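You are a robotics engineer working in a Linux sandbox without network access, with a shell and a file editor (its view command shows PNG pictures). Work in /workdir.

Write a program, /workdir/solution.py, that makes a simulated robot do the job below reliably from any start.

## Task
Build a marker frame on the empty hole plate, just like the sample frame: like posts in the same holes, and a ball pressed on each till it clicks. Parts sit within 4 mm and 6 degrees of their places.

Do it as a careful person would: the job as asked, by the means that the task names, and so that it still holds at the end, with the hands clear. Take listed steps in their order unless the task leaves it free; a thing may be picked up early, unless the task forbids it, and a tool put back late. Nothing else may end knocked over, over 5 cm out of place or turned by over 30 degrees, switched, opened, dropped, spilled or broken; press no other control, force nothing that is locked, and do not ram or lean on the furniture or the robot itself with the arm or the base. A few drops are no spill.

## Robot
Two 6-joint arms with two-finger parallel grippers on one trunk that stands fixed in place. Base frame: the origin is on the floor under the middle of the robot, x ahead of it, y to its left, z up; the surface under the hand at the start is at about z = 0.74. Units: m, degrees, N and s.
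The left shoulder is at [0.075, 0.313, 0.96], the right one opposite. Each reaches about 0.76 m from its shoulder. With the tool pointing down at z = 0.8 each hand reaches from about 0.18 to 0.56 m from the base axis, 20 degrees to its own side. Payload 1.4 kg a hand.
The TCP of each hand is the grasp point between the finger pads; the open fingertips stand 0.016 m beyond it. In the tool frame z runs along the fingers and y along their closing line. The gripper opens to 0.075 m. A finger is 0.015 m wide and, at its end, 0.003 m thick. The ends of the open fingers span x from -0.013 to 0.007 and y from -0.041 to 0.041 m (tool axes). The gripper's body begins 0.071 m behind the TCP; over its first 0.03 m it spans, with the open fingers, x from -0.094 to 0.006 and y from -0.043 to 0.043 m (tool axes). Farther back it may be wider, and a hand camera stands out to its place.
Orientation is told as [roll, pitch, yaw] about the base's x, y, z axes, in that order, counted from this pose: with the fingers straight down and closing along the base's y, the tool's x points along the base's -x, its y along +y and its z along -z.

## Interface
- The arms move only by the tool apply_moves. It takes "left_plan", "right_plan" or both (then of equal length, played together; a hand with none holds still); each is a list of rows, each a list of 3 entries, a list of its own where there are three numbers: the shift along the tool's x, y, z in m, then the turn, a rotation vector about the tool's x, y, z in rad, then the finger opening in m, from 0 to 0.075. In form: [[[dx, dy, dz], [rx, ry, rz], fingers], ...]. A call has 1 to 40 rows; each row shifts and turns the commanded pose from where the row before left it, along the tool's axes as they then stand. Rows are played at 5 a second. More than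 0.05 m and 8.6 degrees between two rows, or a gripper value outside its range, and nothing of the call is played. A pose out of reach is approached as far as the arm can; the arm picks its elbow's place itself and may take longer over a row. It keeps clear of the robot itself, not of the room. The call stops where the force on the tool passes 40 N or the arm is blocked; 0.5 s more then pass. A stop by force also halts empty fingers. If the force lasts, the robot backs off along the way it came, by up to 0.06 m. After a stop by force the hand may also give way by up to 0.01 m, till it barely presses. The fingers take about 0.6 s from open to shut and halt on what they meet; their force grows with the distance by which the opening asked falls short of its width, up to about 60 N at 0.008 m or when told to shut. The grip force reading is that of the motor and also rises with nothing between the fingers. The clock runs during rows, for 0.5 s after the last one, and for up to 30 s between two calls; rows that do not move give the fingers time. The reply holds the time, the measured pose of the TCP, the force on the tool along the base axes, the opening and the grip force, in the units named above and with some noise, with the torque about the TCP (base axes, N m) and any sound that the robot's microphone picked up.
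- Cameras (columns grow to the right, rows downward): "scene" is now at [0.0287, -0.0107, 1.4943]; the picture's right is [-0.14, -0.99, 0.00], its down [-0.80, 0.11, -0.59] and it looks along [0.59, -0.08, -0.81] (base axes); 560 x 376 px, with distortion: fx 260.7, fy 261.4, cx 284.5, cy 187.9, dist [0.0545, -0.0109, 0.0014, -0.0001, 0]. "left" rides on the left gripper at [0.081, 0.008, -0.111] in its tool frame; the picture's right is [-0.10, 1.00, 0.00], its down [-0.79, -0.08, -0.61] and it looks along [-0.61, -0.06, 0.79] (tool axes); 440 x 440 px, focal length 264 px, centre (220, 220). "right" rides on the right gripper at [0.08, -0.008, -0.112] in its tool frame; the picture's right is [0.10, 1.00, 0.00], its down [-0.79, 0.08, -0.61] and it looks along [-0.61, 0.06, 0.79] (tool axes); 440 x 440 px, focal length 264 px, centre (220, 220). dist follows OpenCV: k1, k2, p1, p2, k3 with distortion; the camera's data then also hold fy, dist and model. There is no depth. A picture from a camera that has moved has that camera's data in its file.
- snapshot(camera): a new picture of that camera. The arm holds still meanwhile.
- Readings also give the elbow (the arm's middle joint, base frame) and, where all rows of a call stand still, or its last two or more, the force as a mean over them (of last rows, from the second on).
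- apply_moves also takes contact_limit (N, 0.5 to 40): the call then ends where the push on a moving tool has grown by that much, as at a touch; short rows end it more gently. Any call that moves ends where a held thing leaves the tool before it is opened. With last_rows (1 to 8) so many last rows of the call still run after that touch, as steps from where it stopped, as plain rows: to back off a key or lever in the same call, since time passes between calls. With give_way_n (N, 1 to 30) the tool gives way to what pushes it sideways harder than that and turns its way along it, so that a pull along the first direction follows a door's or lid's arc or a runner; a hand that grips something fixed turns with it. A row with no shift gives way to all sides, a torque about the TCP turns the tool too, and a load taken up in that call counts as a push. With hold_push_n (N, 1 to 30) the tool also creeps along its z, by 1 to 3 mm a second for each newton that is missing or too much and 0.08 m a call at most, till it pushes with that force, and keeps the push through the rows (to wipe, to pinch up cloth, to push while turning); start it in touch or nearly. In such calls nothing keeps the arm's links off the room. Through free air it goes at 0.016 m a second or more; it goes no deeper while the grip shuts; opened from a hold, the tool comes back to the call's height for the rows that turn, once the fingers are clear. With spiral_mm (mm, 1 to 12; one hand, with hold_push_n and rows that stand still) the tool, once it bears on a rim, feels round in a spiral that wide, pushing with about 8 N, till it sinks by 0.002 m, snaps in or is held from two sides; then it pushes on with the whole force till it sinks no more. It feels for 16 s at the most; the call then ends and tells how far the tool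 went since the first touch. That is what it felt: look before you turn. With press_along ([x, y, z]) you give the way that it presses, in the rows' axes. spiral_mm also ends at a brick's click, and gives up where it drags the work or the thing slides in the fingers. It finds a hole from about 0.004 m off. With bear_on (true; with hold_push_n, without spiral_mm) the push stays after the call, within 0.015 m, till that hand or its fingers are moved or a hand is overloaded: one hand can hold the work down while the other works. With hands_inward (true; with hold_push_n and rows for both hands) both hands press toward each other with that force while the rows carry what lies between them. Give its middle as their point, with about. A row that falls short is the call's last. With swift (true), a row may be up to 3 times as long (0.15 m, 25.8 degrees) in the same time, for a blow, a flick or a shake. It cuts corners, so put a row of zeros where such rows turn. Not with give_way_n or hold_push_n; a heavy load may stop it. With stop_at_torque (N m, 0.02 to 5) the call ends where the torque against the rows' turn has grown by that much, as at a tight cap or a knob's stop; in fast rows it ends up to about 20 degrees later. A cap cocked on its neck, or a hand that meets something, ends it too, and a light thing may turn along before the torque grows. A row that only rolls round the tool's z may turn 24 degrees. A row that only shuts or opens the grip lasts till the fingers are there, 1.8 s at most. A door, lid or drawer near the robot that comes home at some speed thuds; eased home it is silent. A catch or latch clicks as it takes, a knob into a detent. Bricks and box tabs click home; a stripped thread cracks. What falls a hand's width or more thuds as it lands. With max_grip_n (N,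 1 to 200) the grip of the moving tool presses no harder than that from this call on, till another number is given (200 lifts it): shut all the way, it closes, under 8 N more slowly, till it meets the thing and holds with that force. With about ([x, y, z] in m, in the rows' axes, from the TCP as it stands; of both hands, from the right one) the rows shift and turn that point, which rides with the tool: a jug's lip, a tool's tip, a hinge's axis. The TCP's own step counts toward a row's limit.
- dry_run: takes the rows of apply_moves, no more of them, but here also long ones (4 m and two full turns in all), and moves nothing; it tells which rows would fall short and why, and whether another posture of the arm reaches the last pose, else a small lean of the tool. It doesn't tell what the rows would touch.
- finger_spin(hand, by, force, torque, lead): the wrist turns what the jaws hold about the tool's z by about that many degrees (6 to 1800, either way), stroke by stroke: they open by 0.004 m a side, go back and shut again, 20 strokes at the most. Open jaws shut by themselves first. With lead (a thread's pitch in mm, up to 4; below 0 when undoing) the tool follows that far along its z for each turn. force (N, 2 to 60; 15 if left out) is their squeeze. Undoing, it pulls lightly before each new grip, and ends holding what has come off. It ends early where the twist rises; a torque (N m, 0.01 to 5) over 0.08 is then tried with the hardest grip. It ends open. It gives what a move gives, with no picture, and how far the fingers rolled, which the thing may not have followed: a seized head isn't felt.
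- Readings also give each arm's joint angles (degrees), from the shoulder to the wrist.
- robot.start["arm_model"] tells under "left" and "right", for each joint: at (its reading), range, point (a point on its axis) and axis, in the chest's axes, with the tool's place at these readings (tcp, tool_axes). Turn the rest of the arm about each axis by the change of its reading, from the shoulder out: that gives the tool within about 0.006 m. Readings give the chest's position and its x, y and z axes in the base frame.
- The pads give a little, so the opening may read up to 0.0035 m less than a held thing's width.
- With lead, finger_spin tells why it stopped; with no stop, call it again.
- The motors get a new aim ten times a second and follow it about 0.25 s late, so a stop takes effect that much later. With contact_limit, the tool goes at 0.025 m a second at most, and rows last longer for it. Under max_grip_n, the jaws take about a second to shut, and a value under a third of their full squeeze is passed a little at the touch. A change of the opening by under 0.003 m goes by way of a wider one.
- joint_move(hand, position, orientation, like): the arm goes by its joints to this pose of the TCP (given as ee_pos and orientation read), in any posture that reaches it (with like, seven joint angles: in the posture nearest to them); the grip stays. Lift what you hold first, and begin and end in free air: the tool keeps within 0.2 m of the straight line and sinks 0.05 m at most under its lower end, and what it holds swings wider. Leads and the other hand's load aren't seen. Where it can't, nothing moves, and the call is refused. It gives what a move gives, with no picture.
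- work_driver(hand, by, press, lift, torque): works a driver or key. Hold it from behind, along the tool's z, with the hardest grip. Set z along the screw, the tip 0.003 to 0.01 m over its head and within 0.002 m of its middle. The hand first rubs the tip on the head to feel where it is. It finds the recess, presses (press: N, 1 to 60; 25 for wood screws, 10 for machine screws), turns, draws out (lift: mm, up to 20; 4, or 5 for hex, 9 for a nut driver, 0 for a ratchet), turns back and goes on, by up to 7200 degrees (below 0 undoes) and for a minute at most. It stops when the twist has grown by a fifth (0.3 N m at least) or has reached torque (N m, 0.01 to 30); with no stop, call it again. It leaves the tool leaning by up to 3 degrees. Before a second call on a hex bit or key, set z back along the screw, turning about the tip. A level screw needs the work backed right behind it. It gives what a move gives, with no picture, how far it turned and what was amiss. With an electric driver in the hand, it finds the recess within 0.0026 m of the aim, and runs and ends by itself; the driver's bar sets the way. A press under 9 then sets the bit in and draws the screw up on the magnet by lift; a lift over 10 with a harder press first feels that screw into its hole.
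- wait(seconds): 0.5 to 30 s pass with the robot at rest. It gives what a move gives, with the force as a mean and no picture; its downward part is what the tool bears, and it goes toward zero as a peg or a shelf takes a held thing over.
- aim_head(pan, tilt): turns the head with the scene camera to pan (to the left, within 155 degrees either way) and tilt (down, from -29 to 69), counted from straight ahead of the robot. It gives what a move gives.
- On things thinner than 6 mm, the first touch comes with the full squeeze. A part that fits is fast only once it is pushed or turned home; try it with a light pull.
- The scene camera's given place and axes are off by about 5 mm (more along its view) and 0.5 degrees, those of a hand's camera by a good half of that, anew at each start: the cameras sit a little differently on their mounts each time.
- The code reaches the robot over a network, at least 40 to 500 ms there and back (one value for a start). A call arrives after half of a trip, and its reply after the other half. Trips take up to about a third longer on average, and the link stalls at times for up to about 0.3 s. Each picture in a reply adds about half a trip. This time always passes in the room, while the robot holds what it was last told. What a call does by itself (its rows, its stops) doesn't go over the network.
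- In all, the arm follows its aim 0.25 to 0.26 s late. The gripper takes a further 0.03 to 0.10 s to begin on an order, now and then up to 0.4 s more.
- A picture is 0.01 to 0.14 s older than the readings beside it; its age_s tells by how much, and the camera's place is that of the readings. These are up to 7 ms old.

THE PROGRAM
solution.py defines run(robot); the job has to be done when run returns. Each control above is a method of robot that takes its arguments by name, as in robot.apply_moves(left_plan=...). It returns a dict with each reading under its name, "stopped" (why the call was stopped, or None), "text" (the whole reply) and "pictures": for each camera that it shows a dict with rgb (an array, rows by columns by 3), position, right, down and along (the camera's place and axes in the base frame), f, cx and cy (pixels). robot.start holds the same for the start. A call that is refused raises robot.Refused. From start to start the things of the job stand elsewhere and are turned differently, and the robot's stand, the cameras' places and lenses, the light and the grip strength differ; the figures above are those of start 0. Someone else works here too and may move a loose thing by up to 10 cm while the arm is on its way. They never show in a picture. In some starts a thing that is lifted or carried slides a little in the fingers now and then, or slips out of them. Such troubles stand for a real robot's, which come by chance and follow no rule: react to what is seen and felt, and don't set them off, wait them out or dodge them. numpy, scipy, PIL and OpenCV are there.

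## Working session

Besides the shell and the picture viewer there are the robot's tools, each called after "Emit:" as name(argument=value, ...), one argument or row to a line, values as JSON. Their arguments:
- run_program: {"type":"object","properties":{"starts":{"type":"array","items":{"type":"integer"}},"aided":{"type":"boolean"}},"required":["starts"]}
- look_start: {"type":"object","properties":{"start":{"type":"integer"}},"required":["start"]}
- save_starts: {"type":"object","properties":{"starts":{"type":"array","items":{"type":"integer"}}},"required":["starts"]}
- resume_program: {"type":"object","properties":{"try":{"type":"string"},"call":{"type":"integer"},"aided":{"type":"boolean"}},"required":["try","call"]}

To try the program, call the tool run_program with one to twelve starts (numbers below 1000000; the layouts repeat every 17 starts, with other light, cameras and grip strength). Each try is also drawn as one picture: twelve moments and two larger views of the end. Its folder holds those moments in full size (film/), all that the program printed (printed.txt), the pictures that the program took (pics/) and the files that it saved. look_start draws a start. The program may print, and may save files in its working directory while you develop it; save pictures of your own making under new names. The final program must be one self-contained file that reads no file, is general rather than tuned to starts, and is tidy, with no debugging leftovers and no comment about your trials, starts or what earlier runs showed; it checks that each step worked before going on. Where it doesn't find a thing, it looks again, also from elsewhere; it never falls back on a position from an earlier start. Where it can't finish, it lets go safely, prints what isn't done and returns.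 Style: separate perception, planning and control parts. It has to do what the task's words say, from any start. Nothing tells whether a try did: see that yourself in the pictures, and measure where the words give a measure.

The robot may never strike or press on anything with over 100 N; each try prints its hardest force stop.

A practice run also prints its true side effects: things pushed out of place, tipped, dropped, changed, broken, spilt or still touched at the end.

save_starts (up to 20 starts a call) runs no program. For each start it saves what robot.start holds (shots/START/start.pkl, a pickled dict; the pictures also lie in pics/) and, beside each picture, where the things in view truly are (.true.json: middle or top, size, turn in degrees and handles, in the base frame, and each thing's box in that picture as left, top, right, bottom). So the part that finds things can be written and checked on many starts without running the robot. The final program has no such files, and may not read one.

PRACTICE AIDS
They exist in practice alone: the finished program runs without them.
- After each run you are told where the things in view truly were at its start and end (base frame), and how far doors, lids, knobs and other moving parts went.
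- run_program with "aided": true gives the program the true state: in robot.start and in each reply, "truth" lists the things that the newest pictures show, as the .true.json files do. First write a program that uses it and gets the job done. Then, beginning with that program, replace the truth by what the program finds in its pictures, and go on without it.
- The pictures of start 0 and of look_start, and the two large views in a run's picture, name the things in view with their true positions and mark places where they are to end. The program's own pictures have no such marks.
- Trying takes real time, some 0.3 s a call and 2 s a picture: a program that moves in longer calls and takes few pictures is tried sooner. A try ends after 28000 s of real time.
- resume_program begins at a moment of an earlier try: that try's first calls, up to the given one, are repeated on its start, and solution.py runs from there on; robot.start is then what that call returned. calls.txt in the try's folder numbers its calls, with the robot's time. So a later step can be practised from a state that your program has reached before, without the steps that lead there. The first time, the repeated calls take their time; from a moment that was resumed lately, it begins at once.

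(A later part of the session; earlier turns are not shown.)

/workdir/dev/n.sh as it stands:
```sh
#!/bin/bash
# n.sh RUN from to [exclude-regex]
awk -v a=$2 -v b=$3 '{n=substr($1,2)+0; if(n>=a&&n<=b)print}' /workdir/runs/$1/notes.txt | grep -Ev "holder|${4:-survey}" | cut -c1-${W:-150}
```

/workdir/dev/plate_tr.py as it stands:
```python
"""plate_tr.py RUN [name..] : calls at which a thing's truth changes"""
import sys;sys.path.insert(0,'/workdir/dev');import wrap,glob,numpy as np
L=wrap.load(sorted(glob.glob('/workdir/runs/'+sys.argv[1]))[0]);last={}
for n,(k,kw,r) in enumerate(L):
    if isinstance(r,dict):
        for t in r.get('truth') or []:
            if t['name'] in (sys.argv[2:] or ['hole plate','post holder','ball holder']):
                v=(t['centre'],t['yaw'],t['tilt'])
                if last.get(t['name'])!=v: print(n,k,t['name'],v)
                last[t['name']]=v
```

```bash
cd /workdir; cat src/p4_ctrl.py; cat src/p0_head.py
```

```text
# =============================================================================
# Control
# =============================================================================

class Setback(Exception):
    """A step did not work; the job has to look again and go on from there."""


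JOINTS = np.arange(6)
SHOULDER_JOINT, WRIST_PITCH, WRIST_YAW = 1, 3, 4
STIFFNESS = np.array([80.0, 80.0, 80.0, 10.0, 10.0, 10.0])
PAD_GIVE = 1.7 * MM


class Arm:
    """One arm with its gripper and camera.  Poses given to it are true ones.

    Its joints are soft and stick.  Long moves therefore lead each joint by its
    friction, and fine ones are made of short pulses; both learn as they go.
    """

    def __init__(self, robot, name, calibration):
        self.robot, self.name, self.side = robot, name, SIDES[name]
        self.calibration = calibration
        self.friction = np.ones(6)
        self.stiction = np.array([[0, 0.15, 0, 0.35, 0.3, 0],          # going back
                                  [0, 0.4, 0, 0.35, 0.3, 0]]) * DEG      # going forth
        self.opening, self.clicked = FULL_OPENING, False
        self.held = self.errand = None    # the part in the fingers (tool frame), and its slot
        self._read(robot.start)
        self.aim, self.aim_known = forward(self.q, self.side), False
        self.picture = robot.start["pictures"][name]
        self.table = table_colour(self.picture["rgb"])
        self.given_camera = self.camera = forward(self.q, self.side).inverse() @ camera_pose(self.picture)

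    @property
    def model(self):
        return self.calibration.models[self.side]

    @property
    def pose(self):
        return self.model.pose(self.q)

    def _read(self, reply):
        rot = Rotation.from_euler("xyz", reply[self.name + "_orientation"], degrees=True).as_matrix()
        pose = Pose(rot @ TOOL_DOWN, np.array(reply[self.name + "_ee_pos"]))
        angles = np.delete(reply[self.name + "_joint angles"], 2) * DEG
        self.q = blend(angles, 0.04 * DEG, pose, 0.04 * DEG, self.side)
        self.width = reply[self.name + "_opening"]
        self.force = np.array(reply[self.name + "_force"])  # dbg
        self.clicked |= "snap" in (reply.get("heard") or "")
        self.reply = reply

    def look(self):
        self.picture = self.robot.snapshot(camera=self.name)["pictures"][self.name]
        return self.view()

    def view(self):
        """The last picture, placed by what is now known of the arm."""
        return View(self.picture, self.pose @ self.camera, self.table, self.pose, self.width)

    def holds(self, part):
        """Whether the fingers are as far apart as a part of the tool frame asks."""
        endwise = abs(part.axis[Y]) > 0.6
        return -2.5 * MM < self.width + PAD_GIVE - 2 * part.kind.radius < (11 if endwise else 2.5) * MM

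    def anchor(self):
        """Make the commanded pose known again by commanding one outright."""
        pose = forward(self.lead(self.q), self.side)
        angles = Rotation.from_matrix(pose.rot @ TOOL_DOWN).as_euler("xyz", degrees=True)
        try:
            self._read(self.robot.joint_move(hand=self.name, position=pose.pos.tolist(),
                                             orientation=angles.tolist(),
                                             like=self.reply[self.name + "_joint angles"]))
        except self.robot.Refused as refusal:
            print(f"the {self.name} arm goes on from its last aim: {refusal}")
        else:
            self.aim, self.aim_known = pose, True

    def play(self, aims, opening=None):
        """Command these joint angles, one row each.  Returns whether all were played."""
        if not self.aim_known:
            self.anchor()
        self.opening = self.opening if opening is None else opening
        rows, poses, last = [], [], self.aim
        for aim in np.clip(aims, JOINT_RANGE[0] - 7 * DEG, JOINT_RANGE[1] + 5 * DEG):
            goal = forward(aim, self.side)
            size = max(norm(goal.pos - last.pos) / (49 * MM), norm(turn_vector(last.rot.T @ goal.rot)) / (8.5 * DEG))
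            for left in range(int(size) + 1, 0, -1):
                shift = np.round((goal.pos - last.pos) @ last.rot / left, 4)
                swing = np.round(turn_vector(last.rot.T @ goal.rot) / left, 4)
                last = last @ Pose(turn(swing), shift)
                rows.append([shift.tolist(), swing.tolist(), float(self.opening)])
                poses.append(last)
        for first in range(0, len(rows), 40):
            self._read(self.robot.apply_moves(**{self.name + "_plan": rows[first:first + 40]}))
            self.aim = poses[:first + 40][-1]
            if self.reply["stopped"] or "out of reach" in self.reply["text"]:
                self.aim, self.aim_known = forward(self.q, self.side), False
                note(self, "STOPPED", self.reply["stopped"], self.reply["text"][:200].replace("\n", " "))  # dbg
                return False
        return True

    def lead(self, q, way=0):
        """The aims with which joints at q go back (-1), rest (0) or go forth (1)."""
        back, forth = sliding_lag(q)
        return q + (forth - back) / 2 + way * self.friction * (forth + back) / 2

    def follow(self, path, opening=None, learn=True):
        """Move through these joint angles."""
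        steps = np.diff(np.vstack([self.q, path]), axis=0)
        way = np.clip(steps / (0.08 * DEG), -1, 1)
        aims = self.lead(path, way)
        if not self.play(np.vstack([aims, aims[-1], aims[-1], self.lead(path[-1])]), opening):
            raise Setback(f"the {self.name} arm was stopped: {self.reply['stopped'] or 'out of reach'}")
        if learn and np.any(np.abs(path[-1] - self.q) > np.array([1, 1, 1.5, 2, 2, 2]) * DEG):
            note(self, "OFF", (path[-1] - self.q) / DEG)  # dbg
            self.aim_known = False
        elif learn and len(path) > 3:
            sure = np.abs(way[-3:].mean(0)) > 0.99
            self.friction += 0.2 * sure * np.clip((path[-1] - self.q) / (aims[-1] - path[-1] + 1e-9), -0.4, 0.4)

    def go_straight(self, pose, opening=None, step=12 * MM, learn=True):
        path = self.model.joints(straight(self.pose, pose, step))
        if not in_range(path, 6 * DEG).all():
            raise Setback(f"the {self.name} arm does not reach")
        self.follow(path, opening, learn)

    def rise(self, height, step=12 * MM):
        """Go straight up, as far as the arm reaches."""
        path = self.model.joints(straight(self.pose, self.pose.shifted(height * UP), step))
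        path = path[np.logical_and.accumulate(in_range(path, 8 * DEG))]
        if len(path):
            self.follow(path, learn=False)

    def travel(self, pose, blocks, opening=None):
        points = hand_points(self.opening if self.held is None else 2 * self.held.kind.radius)
        if self.held is not None:
            points = np.vstack([points, part_points(self.held)])
        path = route(self.model, self.pose, pose, blocks, points)
        if path is None:
            raise Setback(f"the {self.name} arm finds no way")
        self.follow(path, opening)

    def nudge(self, change, pulse, rows, learn=True):
        """Shift some joints a little, by a pulse past their friction that lasts so many rows."""
        start, way = self.q, np.sign(change)
        going = (way > 0).astype(int), JOINTS
        push = self.lead(start, way) + way * (self.stiction[going] + pulse)
        self.play([self.lead(start)] + [push] * rows + [self.lead(start + change)])
        if learn and np.any((way == 0) & (np.abs(self.q - start) > np.array([1, 1, 1.5, 3, 3, 3]) * 0.3 * DEG)):
            note(self, "CREEP", (self.q - start) / DEG)  # dbg
            self.aim_known = False
        elif learn:
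            short = pulse * (1 - (self.q - start) / (change + 1e-9))
            self.stiction[going] += np.clip(0.5 * short, -0.3 * DEG, 0.3 * DEG)
            self.stiction = np.clip(self.stiction, -0.6 * DEG, 1.2 * DEG)

    def course(self, point, place):
        """What takes a point of the tool to a place, by shoulder and wrist alone.

        Returns the joints' changes and the way that the point goes with each.
        """
        slopes = jacobian(self.q, self.side, point)[:3]
        used = [SHOULDER_JOINT, WRIST_PITCH, WRIST_YAW]
        change = np.zeros(6)
        change[used] = np.linalg.solve(slopes[:, used], place - self.pose.place(point))
        return change, change * norm(slopes.T)

    def dip(self, point, way, learn=True):
        """Swing the arm from the shoulder, so that a point of the tool goes this far down."""
        lever = norm(jacobian(self.q, self.side, point)[:3, SHOULDER_JOINT])
        change = (JOINTS == SHOULDER_JOINT) * way / lever
        self.nudge(change, np.abs(change) / 0.9, 3, learn)

    def steer(self, point, place, heights, tolerance):
        """Bring a point of the tool to where a dip, between the two heights long, ends at place.

        Returns whether it was there already, or as near as it will get.
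        """
        futile = 0
        for attempt in range(4):
            change, ways = self.course(point, place)
            height = ways[SHOULDER_JOINT]
            astray = (np.abs(ways) > tolerance) & (JOINTS != SHOULDER_JOINT)
            note(self, "steer", ways[[1, 3, 4]] / MM)  # dbg
            if not heights[0] < height < heights[1] + 8 * MM * astray.any():
                way = height - np.mean(heights)
                self.dip(point, way)
                sunk = height - self.course(point, place)[1][SHOULDER_JOINT]
                futile = futile + 1 if sunk < way / 4 and way > 0 else 0
                if futile == 2 and height > heights[1] + 3 * MM:
                    raise Setback(f"something is in the way of the {self.name} hand")
                if futile == 2:
                    return True
            elif astray.any():
                change = np.clip(change, -2 * DEG, 2 * DEG) * astray
                self.nudge(change, 2.3 * DEG * np.abs(change / DEG) ** 0.75, 1)
            else:
                return attempt == 0
        return False

    def rest(self, opening=None):
        """Stay where the arm is, without pushing."""
        self.play([self.lead(self.q)] * 2, opening)

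    def push(self, point, force):
        """Bear for a moment with this force at a point of the tool."""
        give = jacobian(self.q, self.side, point)[:3].T @ force / STIFFNESS
        aim = self.lead(self.q, np.clip(give / (0.3 * DEG), -1, 1) * (STIFFNESS > 20)) + give
        self.play([self.q + 0.6 * (aim - self.q), aim, aim, aim])

    def drag(self, shift):
        """Pull what the fingers hold along the table, making up for the joints' give."""
        most = np.array([5, 3, 3, 14, 10, 5]) * DEG
        end = self.pose.shifted(shift - 1 * MM * UP)
        aim = self.lead(self.q)
        for goal in [*self.model.joints(straight(self.pose, end, 4 * MM)), self.model.joints(end)]:
            aim = goal + np.clip(aim - self.q, -most, most) - 0.3 * (goal - self.q)
            self.play([aim, aim])
            note(self, "drag", (self.pose.pos - end.pos) / MM, (aim - self.q) / DEG, self.force)  # dbg
        self.rest()


"""Build a marker frame on the empty hole plate, like the sample frame.

The head camera tells roughly where things are.  The hand cameras measure them
exactly; the white rings of the plate also show how far each hand truly is
from where its motors say.  Every part is then picked, measured in the fingers,
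lined up over its hole or stud and pressed home, and the result is looked at.

Sections: geometry, things, kinematics, perception, planning, control, the job.
Lengths are in metres and angles in radians.
"""
from dataclasses import dataclass, field, replace
from functools import cached_property, lru_cache, partial

import cv2
import numpy as np
from scipy.optimize import least_squares, linear_sum_assignment
from scipy.spatial.transform import Rotation

# =============================================================================
# Geometry
# =============================================================================

MM = 0.001
DEG = np.pi / 180
UP = np.array([0.0, 0.0, 1.0])
X, Y, Z = range(3)


def score_of(scored):
    return scored[0]


def norm(v):
    return np.linalg.norm(v, axis=-1)


def unit(v):
    return v / np.maximum(norm(v), 1e-12)[..., None]


def dot(a, b):
    return np.sum(a * b, axis=-1)


def ramp(value, low, high):
    """0 at low, 1 at high, level beyond them."""
    return np.clip((value - low) / (high - low), 0, 1)


def angle_between(a, b):
    return np.arccos(np.clip(dot(unit(a), unit(b)), -1, 1))


def heading(angle):
    """Level unit vectors at these angles from the x axis."""
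    angle = np.asarray(angle, float)
    return np.stack([np.cos(angle), np.sin(angle), np.zeros_like(angle)], -1)


def turn(vector):
    return Rotation.from_rotvec(vector).as_matrix()


def turn_vector(matrix):
    return Rotation.from_matrix(matrix).as_rotvec()


def turn_about(axis, angle):
    """Rotation matrices about one coordinate axis, for any array of angles."""
    angle = np.asarray(angle, float)
    j, k = (axis + 1) % 3, (axis + 2) % 3
    matrix = np.zeros(angle.shape + (3, 3))
    matrix[..., axis, axis] = 1
    matrix[..., j, j] = matrix[..., k, k] = np.cos(angle)
    matrix[..., k, j] = np.sin(angle)
    matrix[..., j, k] = -np.sin(angle)
    return matrix


def turn_between(a, b):
    """The smallest rotation that takes direction a to direction b."""
    return turn(unit(np.cross(a, b)) * angle_between(a, b))


def across(axis):
    """Two unit vectors at right angles to the axis and to each other."""
    one = unit(np.cross([0.0, 1.0, 0.0] if abs(axis[Y]) < 0.9 else UP, axis))
    return one, np.cross(axis, one)


def grid_of(*ranges):
    """All combinations of the given values, one to a row."""
    return np.stack(np.meshgrid(*ranges, indexing="ij"), -1).reshape(-1, len(ranges))


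def spread(reach, step):
    count = int(round(reach / step))
    return np.arange(-count, count + 1) * step


@dataclass(frozen=True)
class Pose:
    """A rigid placement, or an array of them."""
    rot: np.ndarray
    pos: np.ndarray

    def __matmul__(self, other):
        return Pose(self.rot @ other.rot, self.place(other.pos))

    def __getitem__(self, index):
        return Pose(self.rot[index], self.pos[index])

    def place(self, points):
        return self.pos + np.einsum("...ij,...j->...i", self.rot, points)

    def place_all(self, points):
        """Every point under every pose."""
        return self.pos[..., None, :] + points @ np.swapaxes(self.rot, -1, -2)

    def inverse(self):
        back = np.swapaxes(self.rot, -1, -2)
        return Pose(back, -np.einsum("...ij,...j->...i", back, self.pos))

    def shifted(self, shift):
        pos = self.pos + shift
        return Pose(np.broadcast_to(self.rot, pos.shape + (3,)), pos)

    def turned(self, rot, about):
        return Pose(rot @ self.rot, about + rot @ (self.pos - about))

    @property
    def yaw(self):
        return np.arctan2(self.rot[..., Y, X], self.rot[..., X, X])


def level_pose(x, y, z, yaw):
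    return Pose(turn_about(Z, yaw), np.stack(np.broadcast_arrays(x, y, z), -1).astype(float))


# =============================================================================
# Things
# =============================================================================

TABLE_Z = 0.74
PLATE_Z = TABLE_Z + 20 * MM
WORK_AREA = np.array([[0.21, -0.53], [0.93, 0.53]])

# The plate's frame lies on its top, amid the holes, x along the lettered side.
HOLES = np.array([[(i - 1.5) * 0.05, (j - 1) * 0.05, 0] for j in range(3) for i in range(4)])
HOLE_NAMES = [letter + digit for digit in "123" for letter in "ABCD"]
RING_RADIUS = 7.28 * MM
PLATE_MIDDLE = np.array([-5, -4, 0]) * MM
PLATE_HALF = np.array([101, 76]) * MM
CORNER_MARK = np.array([-96.5, -72, 0]) * MM
HOLDER_HALF = np.array([64, 47]) * MM
HOLDER_NESTS = grid_of([-42, 0, 42], [-25, 25], [0]) * MM
PEG_HOLDER_Z, HOLE_HOLDER_Z = TABLE_Z + 12 * MM, TABLE_Z + 20 * MM

STUD_LENGTH = 9 * MM
SOCKET_RADIUS = 7 * MM


@dataclass(frozen=True)
class Kind:
    """A sort of part.  Its origin is a post's shoulder or a ball's middle."""
    name: str
    colour: str
    radius: float
    body: float      # length of the coloured body above the origin
    below: float     # from the origin down to the foot's or socket's end
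    stroke: float    # how far it travels from first entering to being home

    @property
    def above(self):
        return self.body + STUD_LENGTH if self.body else self.radius


BALL = Kind("ball", "pale", 12 * MM, 0.0, 20 * MM, STUD_LENGTH)
POSTS = tuple(Kind(name + " post", colour, 6.5 * MM, body * MM, 15 * MM, 15 * MM)
              for name, colour, body in
              (("short", "red", 26), ("medium", "yellow", 44), ("long", "blue", 62)))

# The ways in which a ball may rest: on its socket, on sphere and socket, or on the sphere alone.
LYING_BALL_TILT = 73 * DEG
BALL_TILTS = np.r_[0, np.repeat([LYING_BALL_TILT, *np.array([90, 105, 120, 135, 150, 170]) * DEG], 60)]
BALL_AXES = (heading(np.arange(len(BALL_TILTS)) * 6 * DEG) * np.sin(BALL_TILTS)[:, None]
             + UP * np.cos(BALL_TILTS)[:, None])


@dataclass(frozen=True, eq=False)
class Part:
    kind: Kind
    origin: np.ndarray
    axis: np.ndarray = field(default_factory=UP.copy)
    votes: np.ndarray = 0.0    # of a ball: what the looks so far say for each of BALL_AXES

    def at(self, height):
        return self.origin + height * self.axis

    def moved(self, pose):
        return Part(self.kind, pose.place(self.origin), pose.rot @ self.axis)

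    @property
    def middle(self):
        return self.at(self.kind.body / 2)

    @property
    def tip(self):
        """The end that goes first into the hole or onto the stud."""
        return self.at(-self.kind.below)

    @property
    def tilt(self):
        return angle_between(self.axis, UP)

    @property
    def upright(self):
        return self.tilt < 20 * DEG


def seated(kind, plate, hole, post_kind=None):
    """A part as it sits when home: a post in the hole, or a ball on that post."""
    height = post_kind.body + BALL.below if kind is BALL else 0.0
    return Part(kind, HOLES[hole] + height * UP).moved(plate)


def covers(pose, half, points, margin=0.0):
    """Whether points lie over the rectangle of this half size about the pose."""
    local = pose.inverse().place(points)
    return np.all(np.abs(local[..., :2]) < half + margin, axis=-1)


def plate_middle(plate):
    return Pose(plate.rot, plate.place(PLATE_MIDDLE))


# The fingers in the tool frame: wedges with one edge along z.
FINGER_TIP = np.array([4.5, 1.5, 16.0]) * MM   # y counts from the inner face
FINGER_NEAR_X = 7 * MM
FINGER_Z = np.array([-70, -48, -6, 8, 16]) * MM
FINGER_FAR_X = np.array([-76, -54, -17, -7, 1]) * MM
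FINGER_THICKNESS = np.array([24, 22.5, 6.5, 4, 3]) * MM
FULL_OPENING = 75 * MM


def inside_hand(points, opening, margin):
    """Whether points of the tool frame lie in the fingers or the gripper's body."""
    x, y, z = points[..., X], np.abs(points[..., Y]) - opening / 2, points[..., Z]
    finger = ((z < FINGER_Z[-1] + margin) & (y > -margin)
              & (y < np.interp(z, FINGER_Z, FINGER_THICKNESS) + margin)
              & (x > np.interp(z, FINGER_Z, FINGER_FAR_X) - margin))
    body = (z < -58 * MM) & (np.abs(points[..., Y]) < max(opening / 2 + 28 * MM, 48 * MM))
    return (finger | body) & (x < FINGER_NEAR_X + margin) & (x > -0.1)
```

```bash
cd /workdir; cat src/p3_plan.py src/p3b_choice.py
```

```text
# =============================================================================
# Planning: what is where, and room for the hand
# =============================================================================

@dataclass(frozen=True, eq=False)
class Block:
    """Something in the way: a rounded rectangle, from the floor up to its pose."""
    pose: Pose
    half: np.ndarray
    radius: float = 0.0
    room: float = 10 * MM    # how far the hand would like to keep from it

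    @classmethod
    def around(cls, part):
        radius = part.kind.radius
        low, high = part.at(radius - part.kind.below), part.at(part.kind.above - radius)
        middle, run = (low + high) / 2, high - low
        pose = level_pose(*middle[:2], max(low[Z], high[Z]) + radius, np.arctan2(run[Y], run[X]))
        return cls(pose, np.array([norm(run[:2]) / 2, 0]), radius, 18 * MM)

    def gaps(self, points):
        local = (points - self.pose.pos) @ self.pose.rot
        x, y = np.abs(local[..., X]) - self.half[X], np.abs(local[..., Y]) - self.half[Y]
        beside = np.hypot(np.maximum(x, 0), np.maximum(y, 0)) - self.radius
        above = local[..., Z]
        return np.where(np.minimum(beside, above) > 0, np.hypot(beside, above), np.maximum(beside, above))


TABLE = Block(level_pose(0.57, 0, TABLE_Z, 0), np.array([0.5, 0.7]))
ROBOT_BODY = Block(level_pose(-0.03, 0, 0.89, 0), np.array([0.2, 0.5]), room=28 * MM)

# Points on the motor that stands out from the wrist and does not roll with the tool.
WRIST_MOTOR = np.array([[x, 35 * np.sin(angle), 35 * np.cos(angle)] for x in (-102, -82, -60)
                        for angle in spread(120 * DEG, 30 * DEG)]) * MM


def least_gaps(blocks, poses, points):
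    """For each pose and block, how near these points of the tool come to it."""
    placed = poses.place_all(points)
    reach = norm(points).max() + 0.05
    gaps = [block.gaps(placed).min(-1) if block.gaps(poses.pos).min() < reach
            else np.full(poses.pos.shape[:-1], 0.05) for block in blocks]
    return np.stack(gaps, -1)


@lru_cache
def hand_points(opening):
    """Points on the skin of the fingers, the gripper's body and its camera."""
    half = []
    for z in np.array([16, 8, 1, -6, -16, -26, -37, -48, -60]) * MM:
        far, thickness = np.interp(z, FINGER_Z, FINGER_FAR_X), np.interp(z, FINGER_Z, FINGER_THICKNESS)
        xs = np.linspace(far, FINGER_NEAR_X, 2 + int((FINGER_NEAR_X - far) / (14 * MM)))
        half.append(grid_of(xs, opening / 2 + np.array([0, thickness]), [z]))
    half.append(grid_of([-98 * MM, -86 * MM], opening / 2 + np.array([0, 14, 28]) * MM, [-55 * MM]))
    half.append(grid_of(np.linspace(-97, 9, 7), [9, 28, 47], [-70]) * MM)
    half.append(grid_of([-97, 9], [9, 28, 47], [-90, -110]) * MM)
    half.append(grid_of([25, 45], [8], [-122]) * MM)
    half += [grid_of([x], [9, 26], [z]) * MM for x, z in ((66, -117), (79, -107), (93, -98), (108, -118), (85, -139))]
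    half = np.vstack(half)
    return np.vstack([half, half * [1, -1, 1]])


def hand_gaps(blocks, model, q, points):
    """For each posture and block, how near these points of the tool, or the wrist's motor, come to it."""
    poses = model.pose(q)
    unrolled = Pose(poses.rot @ turn_about(Z, model.side * q[:, 5]), poses.place(-WRIST_TO_TCP))
    return np.minimum(least_gaps(blocks, poses, points), least_gaps(blocks, unrolled, WRIST_MOTOR))


def part_points(part):
    """Points on the skin of a part."""
    first, second = across(part.axis)
    ring = np.array([first, second, -first, -second]) * part.kind.radius
    heights = np.linspace(-part.kind.below, part.kind.body, 5)
    return (part.origin + heights[:, None, None] * part.axis + ring).reshape(-1, 3)


@dataclass(frozen=True)
class Slot:
    """One part of the frame: a post in a hole, or the ball on that post."""
    kind: Kind
    hole: int
    post: Kind

    def __str__(self):
        return f"{self.kind.name} at {HOLE_NAMES[self.hole]}"

    def on(self, plate):
        return seated(self.kind, plate, self.hole, self.post)

    @property
    def base(self):
        return Slot(self.post, self.hole, self.post)


@dataclass(frozen=True)
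class Layout:
    """Where everything on the table is."""
    table: Block
    plate: Pose
    sample: Pose
    slots: tuple
    filled: frozenset = frozenset()
    loose: tuple = ()
    holders: tuple = ()
    clutter: tuple = ()

    @property
    def plates(self):
        return self.plate, self.sample

    @property
    def missing(self):
        return [slot for slot in self.slots if slot not in self.filled]

    def mounted(self, but=None):
        return ([slot.on(self.sample) for slot in self.slots]
                + [slot.on(self.plate) for slot in self.filled if slot != but])

    def slabs(self):
        return ([Block(plate_middle(plate), PLATE_HALF) for plate in self.plates]
                + [Block(holder, HOLDER_HALF) for holder in self.holders])

    def walls(self):
        """Behind and beside the table there may be walls."""
        ways = np.array([[1, 0], [0, 1], [0, -1]]) * (self.table.half + 1)
        return [Block(self.table.pose.shifted([*way, 1]), np.ones(2), room=20 * MM) for way in ways]

    def blocks(self, but=None):
        """Everything that is in the way, but for one loose part or filled slot."""
        parts = [part for part in self.loose if part is not but] + self.mounted(but)
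        return [TABLE, ROBOT_BODY, *self.walls(), *self.slabs(), *(Block(*patch) for patch in self.clutter),
                *map(Block.around, parts)]

    def on_table(self, part):
        return covers(self.table.pose, self.table.half, part.middle, -25 * MM)

    def support(self, point):
        """The height of what a part at this place rests on."""
        return max([TABLE_Z] + [slab.pose.pos[Z] for slab in self.slabs() if covers(slab.pose, slab.half, point)])


# =============================================================================
# Planning: grips and stances
# =============================================================================

SPINS = np.arange(0, 360, 6) * DEG
LEANS = np.arange(-39, 52, 3) * DEG
SQUARE = np.array([0, 180]) * DEG
CAMERA_IN_TOOL = np.array([81, 0, -111]) * MM
LOOK_LIFT = 75 * MM
IMPOSSIBLE = 1000.0


@dataclass(frozen=True, eq=False)
class Stance:
    """A pose of the tool at a part, and that part in the tool frame."""
    cost: float
    tool: Pose
    grip: Part


def cost_of(option):
    return option.cost


def pick_opening(grip):
    return 2 * (grip.kind.radius + abs(grip.origin[Y])) + 20 * MM


def tilt_of(grip):
    """How far the tool leans when the gripped part is upright."""
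    return np.arctan2(-grip.axis[X], -grip.axis[Z])


@lru_cache
def upright_grips(kind):
    """An upright part in the tool frame, for each lean of the tool."""
    pad = np.array([-1, 0, 4] if kind is BALL else [2, 0, 10]) * MM
    tilts = np.r_[-10:35:5, 33:54:3, 53:63:2] * DEG
    usual = max(kind.body / 2 + 1 * MM, kind.body - 16 * MM)
    heights = np.where(tilts < 52 * DEG, usual, kind.body - 7 * MM) * (kind is not BALL)
    return [Part(kind, pad - axis * height, axis) for axis, height in zip(UP @ tool_rotation(tilts, 0.0), heights)]


def stance_costs(model, poses, grip, blocks):
    """For tool poses with this grip: how much the hand lacks ease, room and sight of the part."""
    q = model.joints(poses)
    possible = in_range(q) & in_range(model.joints(poses.shifted(LOOK_LIFT * UP)), 3 * DEG)
    possible &= poses.rot[:, Z, Z] < -0.4
    costs = np.full(len(q), IMPOSSIBLE)
    if not possible.any():
        return costs
    poses, q = poses[possible], q[possible]
    gaps = hand_gaps(blocks, model, q, hand_points(round(pick_opening(grip), 3)))
    wanted = np.array([block.room for block in blocks])
    crowding = np.sum((np.maximum(wanted - gaps, 0) / (5 * MM)) ** 2, -1)
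    crowding[np.any(gaps < wanted / 7, -1)] = IMPOSSIBLE
    sight_lines = np.linspace([grip.tip, grip.origin], [CAMERA_IN_TOOL] * 2, 14)[2:].reshape(-1, 3)
    parts = [block for block in blocks if block.radius] or [ROBOT_BODY]
    hidden = 2 * ramp(least_gaps(parts, poses, sight_lines).min(-1), 9 * MM, 2 * MM)
    to_limit = np.minimum(q - JOINT_RANGE[0], JOINT_RANGE[1] - q).min(-1)
    strain = ((q[:, 5] / (80 * DEG)) ** 2 + ((q[:, 4] - np.pi / 2) / (45 * DEG)) ** 2
              + 2 * ramp(q[:, 2], 65 * DEG, 34 * DEG) + 2 * ramp(to_limit, 8 * DEG, 0)
              + 30 * poses.rot[:, Z, Y] ** 2)
    costs[possible] = np.minimum(crowding + hidden + strain, IMPOSSIBLE)
    return costs


def upright_stance(model, grip, part, blocks):
    """The best of the tool poses that put the gripped part where an upright part is."""
    rot = tool_rotation(tilt_of(grip), 0.0)
    rot = turn_about(Z, SPINS) @ turn_between(rot @ grip.axis, UP) @ rot
    poses = Pose(rot, part.origin - rot @ grip.origin)
    costs = stance_costs(model, poses, grip, blocks)
    return Stance(costs.min(), poses[costs.argmin()], grip)


def lying_stances(model, part, blocks, skews, aside=0.0):
    """Ways to grip a lying part, with the tool's yaw off the part's heading by one of the skews.

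    A ball's middle then sits so far aside from the tool's middle plane.
    """
    lean, skew = grid_of(LEANS, skews).T
    rot = tool_rotation(lean, np.arctan2(part.axis[Y], part.axis[X]) + skew)
    if part.kind is BALL:
        pad, spot = np.array([1.5 * MM, aside, 8.5 * MM]), part.origin
    else:
        pad, spot = np.array([3.5, 0, 13]) * MM, part.at(part.kind.body - 6 * MM)
    poses = Pose(rot, spot - rot @ pad)
    costs = stance_costs(model, poses, Part(part.kind, pad), blocks) + (10 if aside else 25) * np.sin(skew) ** 2
    return [Stance(costs[index], poses[index], part.moved(poses[index].inverse()))
            for index in np.flatnonzero(costs < IMPOSSIBLE)]


def ways_to_take(model, part, blocks):
    """The stances from which a part can be gripped.  A lying ball may also be taken askew or endwise."""
    if part.upright:
        return [upright_stance(model, grip, part, blocks) for grip in upright_grips(part.kind)]
    if part.kind is not BALL:
        return lying_stances(model, part, blocks, SQUARE)
    stances = lying_stances(model, part, blocks, np.add.outer(SQUARE, spread(56 * DEG, 8 * DEG)).ravel())
    for sign in (-1, 1):
        stances += lying_stances(model, part, blocks, sign * 90 * DEG + spread(16 * DEG, 4 * DEG), -sign * 4 * MM)
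    return stances


def shifted_to(stance, part):
    """A stance's tool pose, following the part to where it has been found since."""
    tool, planned = stance.tool, stance.grip.moved(stance.tool)
    swing = np.arctan2(np.cross(planned.axis, part.axis)[Z], dot(planned.axis[:2], part.axis[:2]))
    if not part.upright and abs(swing) < 15 * DEG:
        tool = tool.turned(turn_about(Z, swing), planned.middle)
    return tool.shifted(part.middle - planned.middle)


def nearest_pose(grip, part, tool):
    """The tool pose that puts the gripped part where part is, turning least from tool."""
    rot = turn_between(tool.rot @ grip.axis, part.axis) @ tool.rot
    return Pose(rot, part.origin - rot @ grip.origin)


# =============================================================================
# Planning: paths
# =============================================================================

ROW_STEP, ROW_TURN = 22 * MM, 5 * DEG


def straight(start, end, step=ROW_STEP):
    """Poses on the straight way from start to end, without start."""
    swing = turn_vector(end.rot @ start.rot.T)
    count = int(np.ceil(max(norm(end.pos - start.pos) / step, norm(swing) / ROW_TURN, 1)))
    shares = np.linspace(0, 1, count + 1)[1:, None]
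    return Pose(turn(shares * swing) @ start.rot, start.pos + shares * (end.pos - start.pos))


def sweep(model, start, end):
    """Joint angles on the way from one pose to another, slowing toward the end."""
    first, last = model.joints(start), model.joints(end)
    rows = max(norm(end.pos - start.pos) / ROW_STEP, np.abs(last - first).max() / ROW_TURN)
    shares = np.linspace(0, 1, int(1.15 * rows) + 3)[1:, None]
    return first + (1 - (1 - shares) ** 1.5) * (last - first)


def route(model, start, end, blocks, points):
    """Joint angles that rise, cross and sink from start to end, as low as leaves room."""
    best = (-np.inf, None)
    for level in np.arange(min(start.pos[Z], end.pos[Z]), 1.0, 10 * MM):
        first, last = (pose.shifted(max(level - pose.pos[Z], 0) * UP) for pose in (start, end))
        crossing = sweep(model, first, last)
        path = [model.joints(straight(start, first))] if level > start.pos[Z] else []
        path += [crossing] + ([model.joints(straight(last, end, 15 * MM))] if level > end.pos[Z] else [])
        path = np.vstack(path)
        if not in_range(path, 6 * DEG).all():
            continue
        halfway = (crossing + np.vstack([model.joints(first), crossing[:-1]])) / 2
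        gap = hand_gaps(blocks, model, np.vstack([crossing, halfway]), points).min()
        if gap > best[0]:
            best = (gap, path)
        if gap > 22 * MM:
            break
    return best[1]


def park_pose(side):
    """Where a hand hides nothing from the head camera."""
    return Pose(tool_rotation(0.0, 10 * DEG * side), np.array([0.27, 0.395 * side, 0.96]))


def search_poses(side):
    """Poses from which a hand's camera sweeps its half of the table."""
    return [Pose(tool_rotation(tilt * DEG, side * yaw * DEG), np.array([x, side * y, 0.95]))
            for x, y, tilt, yaw in ((0.28, 0.36, -10, 5), (0.3, 0.24, -10, -35), (0.33, 0.08, 0, -40),
                                    (0.46, 0.12, 10, -25), (0.46, 0.3, 10, 0))]


def viewing_postures(model, plate, blocks, count):
    """Joint angles, as unlike each other as may be, from which the camera sees the plate well."""
    tilt, swing, distance, aside = grid_of(np.array([0, 15, 30, 40]) * DEG, spread(50 * DEG, 25 * DEG),
                                           [0.24, 0.29, 0.34, 0.4, 0.46], spread(20 * DEG, 20 * DEG)).T
    yaw = bearing(model.side, plate.pos) + swing
    slant = np.minimum(tilt + 18 * DEG, np.maximum(45 * DEG, tilt + 15 * DEG))
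    eye = plate.pos + distance[:, None] * (np.cos(slant)[:, None] * UP
                                           - np.sin(slant)[:, None] * heading(yaw + aside))
    rot = tool_rotation(tilt, yaw)
    poses = Pose(rot, eye - rot @ CAMERA_IN_TOOL)
    q = model.joints(poses)
    usable = in_range(q) & (poses.pos[:, X] > 0.25)
    usable &= hand_gaps(blocks, model, np.nan_to_num(q), hand_points(FULL_OPENING)).min(-1) > 27 * MM
    q, blur = q[usable], (distance / np.cos(slant))[usable]
    if not len(q):
        return q
    q = q[blur <= max(0.49, np.sort(blur)[:3 * count].max())]
    traits = q * [3, 1.5, 1, 1.5, 1.5, 1]
    chosen = [norm(traits - traits.mean(0)).argmin()]
    while len(chosen) < min(count, len(q)):
        chosen.append(norm(traits[:, None] - traits[chosen]).min(1).argmax())
    return q[chosen[:1] + sorted(chosen[1:], key=lambda index: q[index, 5])]
# =============================================================================
# Planning: which part goes next, and where
# =============================================================================

RELAY_COST = 14.0
EASY_REACH = 0.69
LONGEST_PULL = 42 * MM


@dataclass(frozen=True, eq=False)
class Move:
    """A part, the arm that takes it and how, and the slot that it is meant for.

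    A move that is not direct only puts the part down where it can be gripped better.
    """
    cost: float
    side: int
    part: Part
    stance: Stance
    slot: Slot
    direct: bool


@dataclass(frozen=True, eq=False)
class Trouble:
    """A place where a step has failed, and with which arm and grip."""
    place: np.ndarray
    side: int
    grip: Part


def wariness(troubles, side, grip, part):
    """The cost of trying again what has failed; another grip or arm costs less."""
    return sum(9 + (trouble.side == side) * (3 + 6 * (angle_between(trouble.grip.axis, grip.axis) < 11 * DEG))
               for trouble in troubles if norm(trouble.place - part.origin) < 15 * MM)


def can_stand_up(grip):
    """Whether the hand keeps clear of the table when it holds the lying part upright."""
    return -40 * DEG < tilt_of(grip) < 52 * DEG and abs(grip.axis[Y]) < 0.2


def overturn_cost(tilt):
    """The more a ball lies on its head, the harder it is to stand up."""
    return (np.maximum(tilt - LYING_BALL_TILT, 0) / (8 * DEG)) ** 2


def relay_cost(grip, part):
    """The cost of putting a part down and taking it anew; twice if it cannot be stood up at once."""
    if part.upright or can_stand_up(grip):
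        return RELAY_COST + (tilt_of(grip) / (45 * DEG)) ** 2
    return 2 * RELAY_COST + overturn_cost(angle_between(tool_rotation(LEANS[2:-2], 0.0) @ grip.axis, UP).min())


def mount_stance(model, grip, slot, layout):
    """Mounting is surest with the camera looking down on the plate at a slant."""
    stance = upright_stance(model, grip, slot.on(layout.plate), layout.blocks(slot.base))
    tilt = tilt_of(grip) / DEG
    return replace(stance, cost=stance.cost + ((tilt - 12) / 18) ** 2 + 2 * max(tilt - 48, 0))


def choose_move(models, layout, slots, troubles):
    """The next move toward filling these slots, or None if no part for them can be gripped.

    Parts are shared out among the slots first.  Then goes the part that is easy
    to take and whose slot would be hardest to reach once the others are filled.
    """
    @lru_cache(maxsize=None)
    def picks(part):
        """The best ways to take a part, as (cost, cost of a relay, side, stance)."""
        ways = [(stance.cost + wariness(troubles, side, stance.grip, part),
                 relay_cost(stance.grip, part), side, stance)
                for side, model in models.items() for stance in ways_to_take(model, part, layout.blocks(part))]
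        return sorted(ways, key=lambda way: way[0] + way[1])[:60]

    @lru_cache(maxsize=None)
    def mounting(side, grip, slot):
        return (mount_stance(models[side], grip, slot, layout).cost
                + wariness(troubles, side, grip, slot.on(layout.plate)))

    def best_move(part, slot):
        easiest = min(mounting(side, grip, slot) for side in models for grip in upright_grips(slot.kind))
        moves = [Move(IMPOSSIBLE, 0, part, None, slot, False)]
        for cost, relay, side, stance in picks(part):
            moves.append(Move(cost + relay + easiest, side, part, stance, slot, False))
            if cost < IMPOSSIBLE and (part.upright or part.kind is not BALL):
                moves.append(Move(cost + mounting(side, stance.grip, slot), side, part, stance, slot, True))
        return min(moves, key=cost_of)

    chosen = []
    for kind in (*POSTS, BALL):
        table = [[best_move(part, slot) for slot in slots if slot.kind is kind]
                 for part in layout.loose if part.kind is kind]
        if table:
            pairs = zip(*linear_sum_assignment([[move.cost for move in row] for row in table]))
            chosen += [table[row][column] for row, column in pairs]

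    def urgency(move):
        if not move.direct:
            return 10 * (not move.part.upright) - 0.3 * move.cost
        crowded = replace(layout, filled=layout.filled | set(slots) - {move.slot})
        now, later = (mount_stance(models[move.side], move.stance.grip, move.slot, state).cost
                      for state in (layout, crowded))
        return min(later - now, 30) - 0.3 * (move.cost - now)

    return max((move for move in chosen if move.cost < IMPOSSIBLE), key=urgency, default=None)


def free_places(layout, count):
    """Well spaced places on the table with much room, in easy reach of both arms."""
    places = grid_of(np.arange(0.3, 0.63, 0.02), spread(0.4, 0.02), [TABLE_Z])
    room = np.min([block.gaps(places) for block in layout.blocks() if block is not TABLE], axis=0)
    merit = (np.minimum(room, 70 * MM) - (room < 30 * MM) - 0.1 * norm(places - [0.42, 0, TABLE_Z])
             - 15 * MM * ramp(places[:, X], 0.35, 0.3))
    chosen = []
    for place in places[np.argsort(-merit)]:
        if len(chosen) < count and all(norm(place - other) > 70 * MM for other in chosen):
            chosen.append(place)
    return chosen


def standing_spots(models, side, held, layout, slot):
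    """Ways to stand the held part on the table; the costs include taking it on to the slot."""
    blocks = layout.blocks()
    mounts = sorted(((mount_stance(model, grip, slot, layout).cost, model, grip)
                     for model in models.values() for grip in upright_grips(held.kind)), key=score_of)[:8]
    for place in free_places(layout, 14):
        part = Part(held.kind, place + held.kind.below * UP)
        stance = upright_stance(models[side], held, part, blocks)
        if stance.cost < IMPOSSIBLE:
            later = min(cost + upright_stance(model, grip, part, blocks).cost for cost, model, grip in mounts)
            yield replace(stance, cost=stance.cost + later - mounts[0][0])


def lying_spots(models, side, held, layout):
    """Ways to lay the held part on the table; the costs include standing it up afterwards."""
    blocks, kind = layout.blocks(), held.kind
    tilts = angle_between(tool_rotation(LEANS, 0.0) @ held.axis, UP)
    if kind is BALL:
        unfit = overturn_cost(tilts) + IMPOSSIBLE * (tilts < 60 * DEG)
    else:
        unfit = ((tilts - 90 * DEG) / (2 * DEG)) ** 2
    for place in free_places(layout, 8):
        for yaw in np.arange(0, 360, 20) * DEG:
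            rot = tool_rotation(LEANS, yaw)
            poses = Pose(rot, place + kind.radius * UP - rot @ held.middle)
            costs = stance_costs(models[side], poses, held, blocks)
            best = np.argmin(costs + unfit)
            if costs[best] + unfit[best] < IMPOSSIBLE:
                part = held.moved(poses[best])
                later = min((stance.cost + relay_cost(stance.grip, part) for model in models.values()
                             for stance in lying_stances(model, part, blocks, SQUARE)), default=IMPOSSIBLE)
                yield Stance(costs[best] + unfit[best] + later, poses[best], held)


def choose_spot(models, side, held, layout, slot):
    """The stance that puts the held part down so that it is easiest to go on from there, or None."""
    spots = list(standing_spots(models, side, held, layout, slot))
    if all(spot.cost > RELAY_COST for spot in spots):
        spots += lying_spots(models, side, held, layout)
    return min(spots, key=cost_of, default=None)


def choose_pull(layout, longest):
    """A short free shift of the plate, if that is needed to bring all holes within reach."""
    def farthest(shift):
        places = layout.plate.place(HOLES[[slot.hole for slot in layout.missing]]) + shift
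        return np.min([norm((places - shoulder_of(side))[:, :2]) for side in SIDES.values()], axis=0).max()

    if farthest(0.0) < EASY_REACH or longest < 10 * MM:
        return None
    corners = grid_of(np.linspace(-1, 1, 21), np.linspace(-1, 1, 15), [0]) * [*PLATE_HALF, 0] - 15 * MM * UP
    footprint = plate_middle(layout.plate).place(corners)
    others = replace(layout, plate=layout.sample, filled=frozenset()).blocks()[1:]
    shifts = [length * heading(angle) for length in np.linspace(0.4, 1, 4) * longest
              for angle in np.arange(120, 241, 15) * DEG]
    free = [shift for shift in shifts if min(block.gaps(footprint + shift).min() for block in others) > 6 * MM]
    return min(free, key=farthest, default=None)


def pulls_straight(layout, slot, shift):
    """Whether a pull at this slot's post shifts the plate without turning it much."""
    return norm(np.cross(slot.on(layout.plate).origin - plate_middle(layout.plate).pos, unit(shift))) < 40 * MM
```

```bash
cd /workdir; python3 dev/plate_tr.py 025_start43; W=200 bash dev/n.sh 025_start43 362 385; cat dev/near.py; python3 dev/near.py 025_start43 right 373,374,375,376
```

```text
0 start hole plate ([0.459, 0.076, 0.75], 0.0, 0)
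0 start ball holder ([0.513, -0.161, 0.748], -114.0, 0)
2 apply_moves post holder ([0.54, 0.253, 0.75], -85.0, 0)
60 apply_moves post holder ([0.539, 0.253, 0.75], -85.0, 0)
357 apply_moves ball holder ([0.512, -0.161, 0.748], -114.0, 0)
375 apply_moves hole plate ([0.456, 0.08, 0.75], -3.0, 0)
[366] MOVE -1 b@[ 360. -220.  752.]ax[0.89 0.35 0.29] ball at B2 46.13 16.04 False None 
[368] settle 747.17 -2.09 4.83 margin -36.42 
[368] study 1.00 0.79 b@[ 356.2 -221.6  752. ]ax[0.89 0.35 0.29] 
[370]r at 0.64 b@[ 357.5 -220.9  752. ]ax[0.89 0.36 0.29] [-0.02 -0.02  0.19] 
[370]r steer [-0.38 -2.3   1.45] 
[371]r steer [-0.14  1.88 -0.25] 
[372]r at 0.71 b@[ 357.5 -220.6  752. ]ax[0.88 0.38 0.29] [-0.02 -0.02  0.21] 
[372]r steer [-0.24  1.79 -0.57] 
[372] settle 748.92 -3.23 3.08 margin -97.23 
[372]r gripping [3.18 0.68 7.89] [-0.73  0.03 -0.68] 
[373]r gripped  F=[-0.  0.  0.] w=22.4 
[374]r SET DOWN b@[320. 220. 760.] 0.49 
[376] refit 0.78 
[376]r held [-0.55  0.43 -0.29] size cue z -0.67 view 72.25 
[377]r down [0.3  2.24 0.38]  F=[0. 0. 1.] w=22.4 
[384] MOVE 1 b@[320. 220. 760.] ball at B2 5.00 0.47 True None 
"""near.py RUN hand n,n : true things in the tool frame (by the motors' reading)"""
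import sys;sys.path.insert(0,'/workdir/dev');import wrap,glob,numpy as np
import main as M
from scipy.spatial.transform import Rotation
L=wrap.load(sorted(glob.glob('/workdir/runs/'+sys.argv[1]))[0]); name=sys.argv[2]
for n in map(int,sys.argv[3].split(',')):
    T={}
    m=n
    while name+'_orientation' not in L[n][2]: n-=1
    r=L[n][2]
    while not(isinstance(L[m][2],dict) and L[m][2].get('truth')):m-=1
    rot=Rotation.from_euler('xyz',r[name+'_orientation'],degrees=True).as_matrix()@M.TOOL_DOWN
    P=M.Pose(rot,np.array(r[name+'_ee_pos'])).inverse()
    print(n,m)
    for t in L[m][2]['truth']:
        c=np.array(t.get('centre') or t.get('top')); l=P.place(c)*1000
        if np.linalg.norm(l)<220: print('   ',t['name'],c,t.get('tilt'),'tool',np.round(l))
373 373
    marker ball [ 0.35 -0.22  0.75] 73 tool [ 3. -1. 12.]
    ball holder [ 0.51 -0.16  0.75] 0 tool [-150.    5.  -62.]
374 374
    marker ball [ 0.35 -0.22  0.77] 73 tool [ 3. -0. 11.]
    ball holder [ 0.51 -0.16  0.75] 0 tool [-159.    5.  -44.]
375 375
    hole plate [0.46 0.08 0.75] 0 tool [  52. -191.  -12.]
    short post [0.38 0.04 0.77] 0 tool [  90. -149.  -78.]
    medium post [0.43 0.09 0.78] 0 tool [  37. -169.  -35.]
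    long post [0.39 0.14 0.79] 0 tool [  19. -101.  -23.]
    long post [0.49 0.13 0.79] 0 tool [ -17. -189.    7.]
    marker ball [0.38 0.04 0.8 ] 4 tool [  66. -146. -100.]
    marker ball [0.39 0.14 0.84] 4 tool [-19. -97. -57.]
    marker ball [0.32 0.22 0.78] 1 tool [12. -1. 13.]
    marker ball [0.49 0.13 0.84] 2 tool [ -54. -186.  -27.]
375 376
    hole plate [0.46 0.08 0.75] 0 tool [  52. -191.  -12.]
    short post [0.38 0.04 0.77] 0 tool [  90. -149.  -78.]
    medium post [0.43 0.09 0.78] 0 tool [  37. -169.  -35.]
    long post [0.39 0.14 0.79] 0 tool [  19. -101.  -23.]
    long post [0.49 0.13 0.79] 0 tool [ -17. -189.    7.]
    marker ball [0.38 0.04 0.8 ] 4 tool [  66. -146. -100.]
    marker ball [0.39 0.14 0.84] 4 tool [-19. -97. -57.]
    marker ball [0.32 0.22 0.78] 1 tool [12. -1. 13.]
    marker ball [0.49 0.13 0.84] 2 tool [ -54. -186.  -27.]
```

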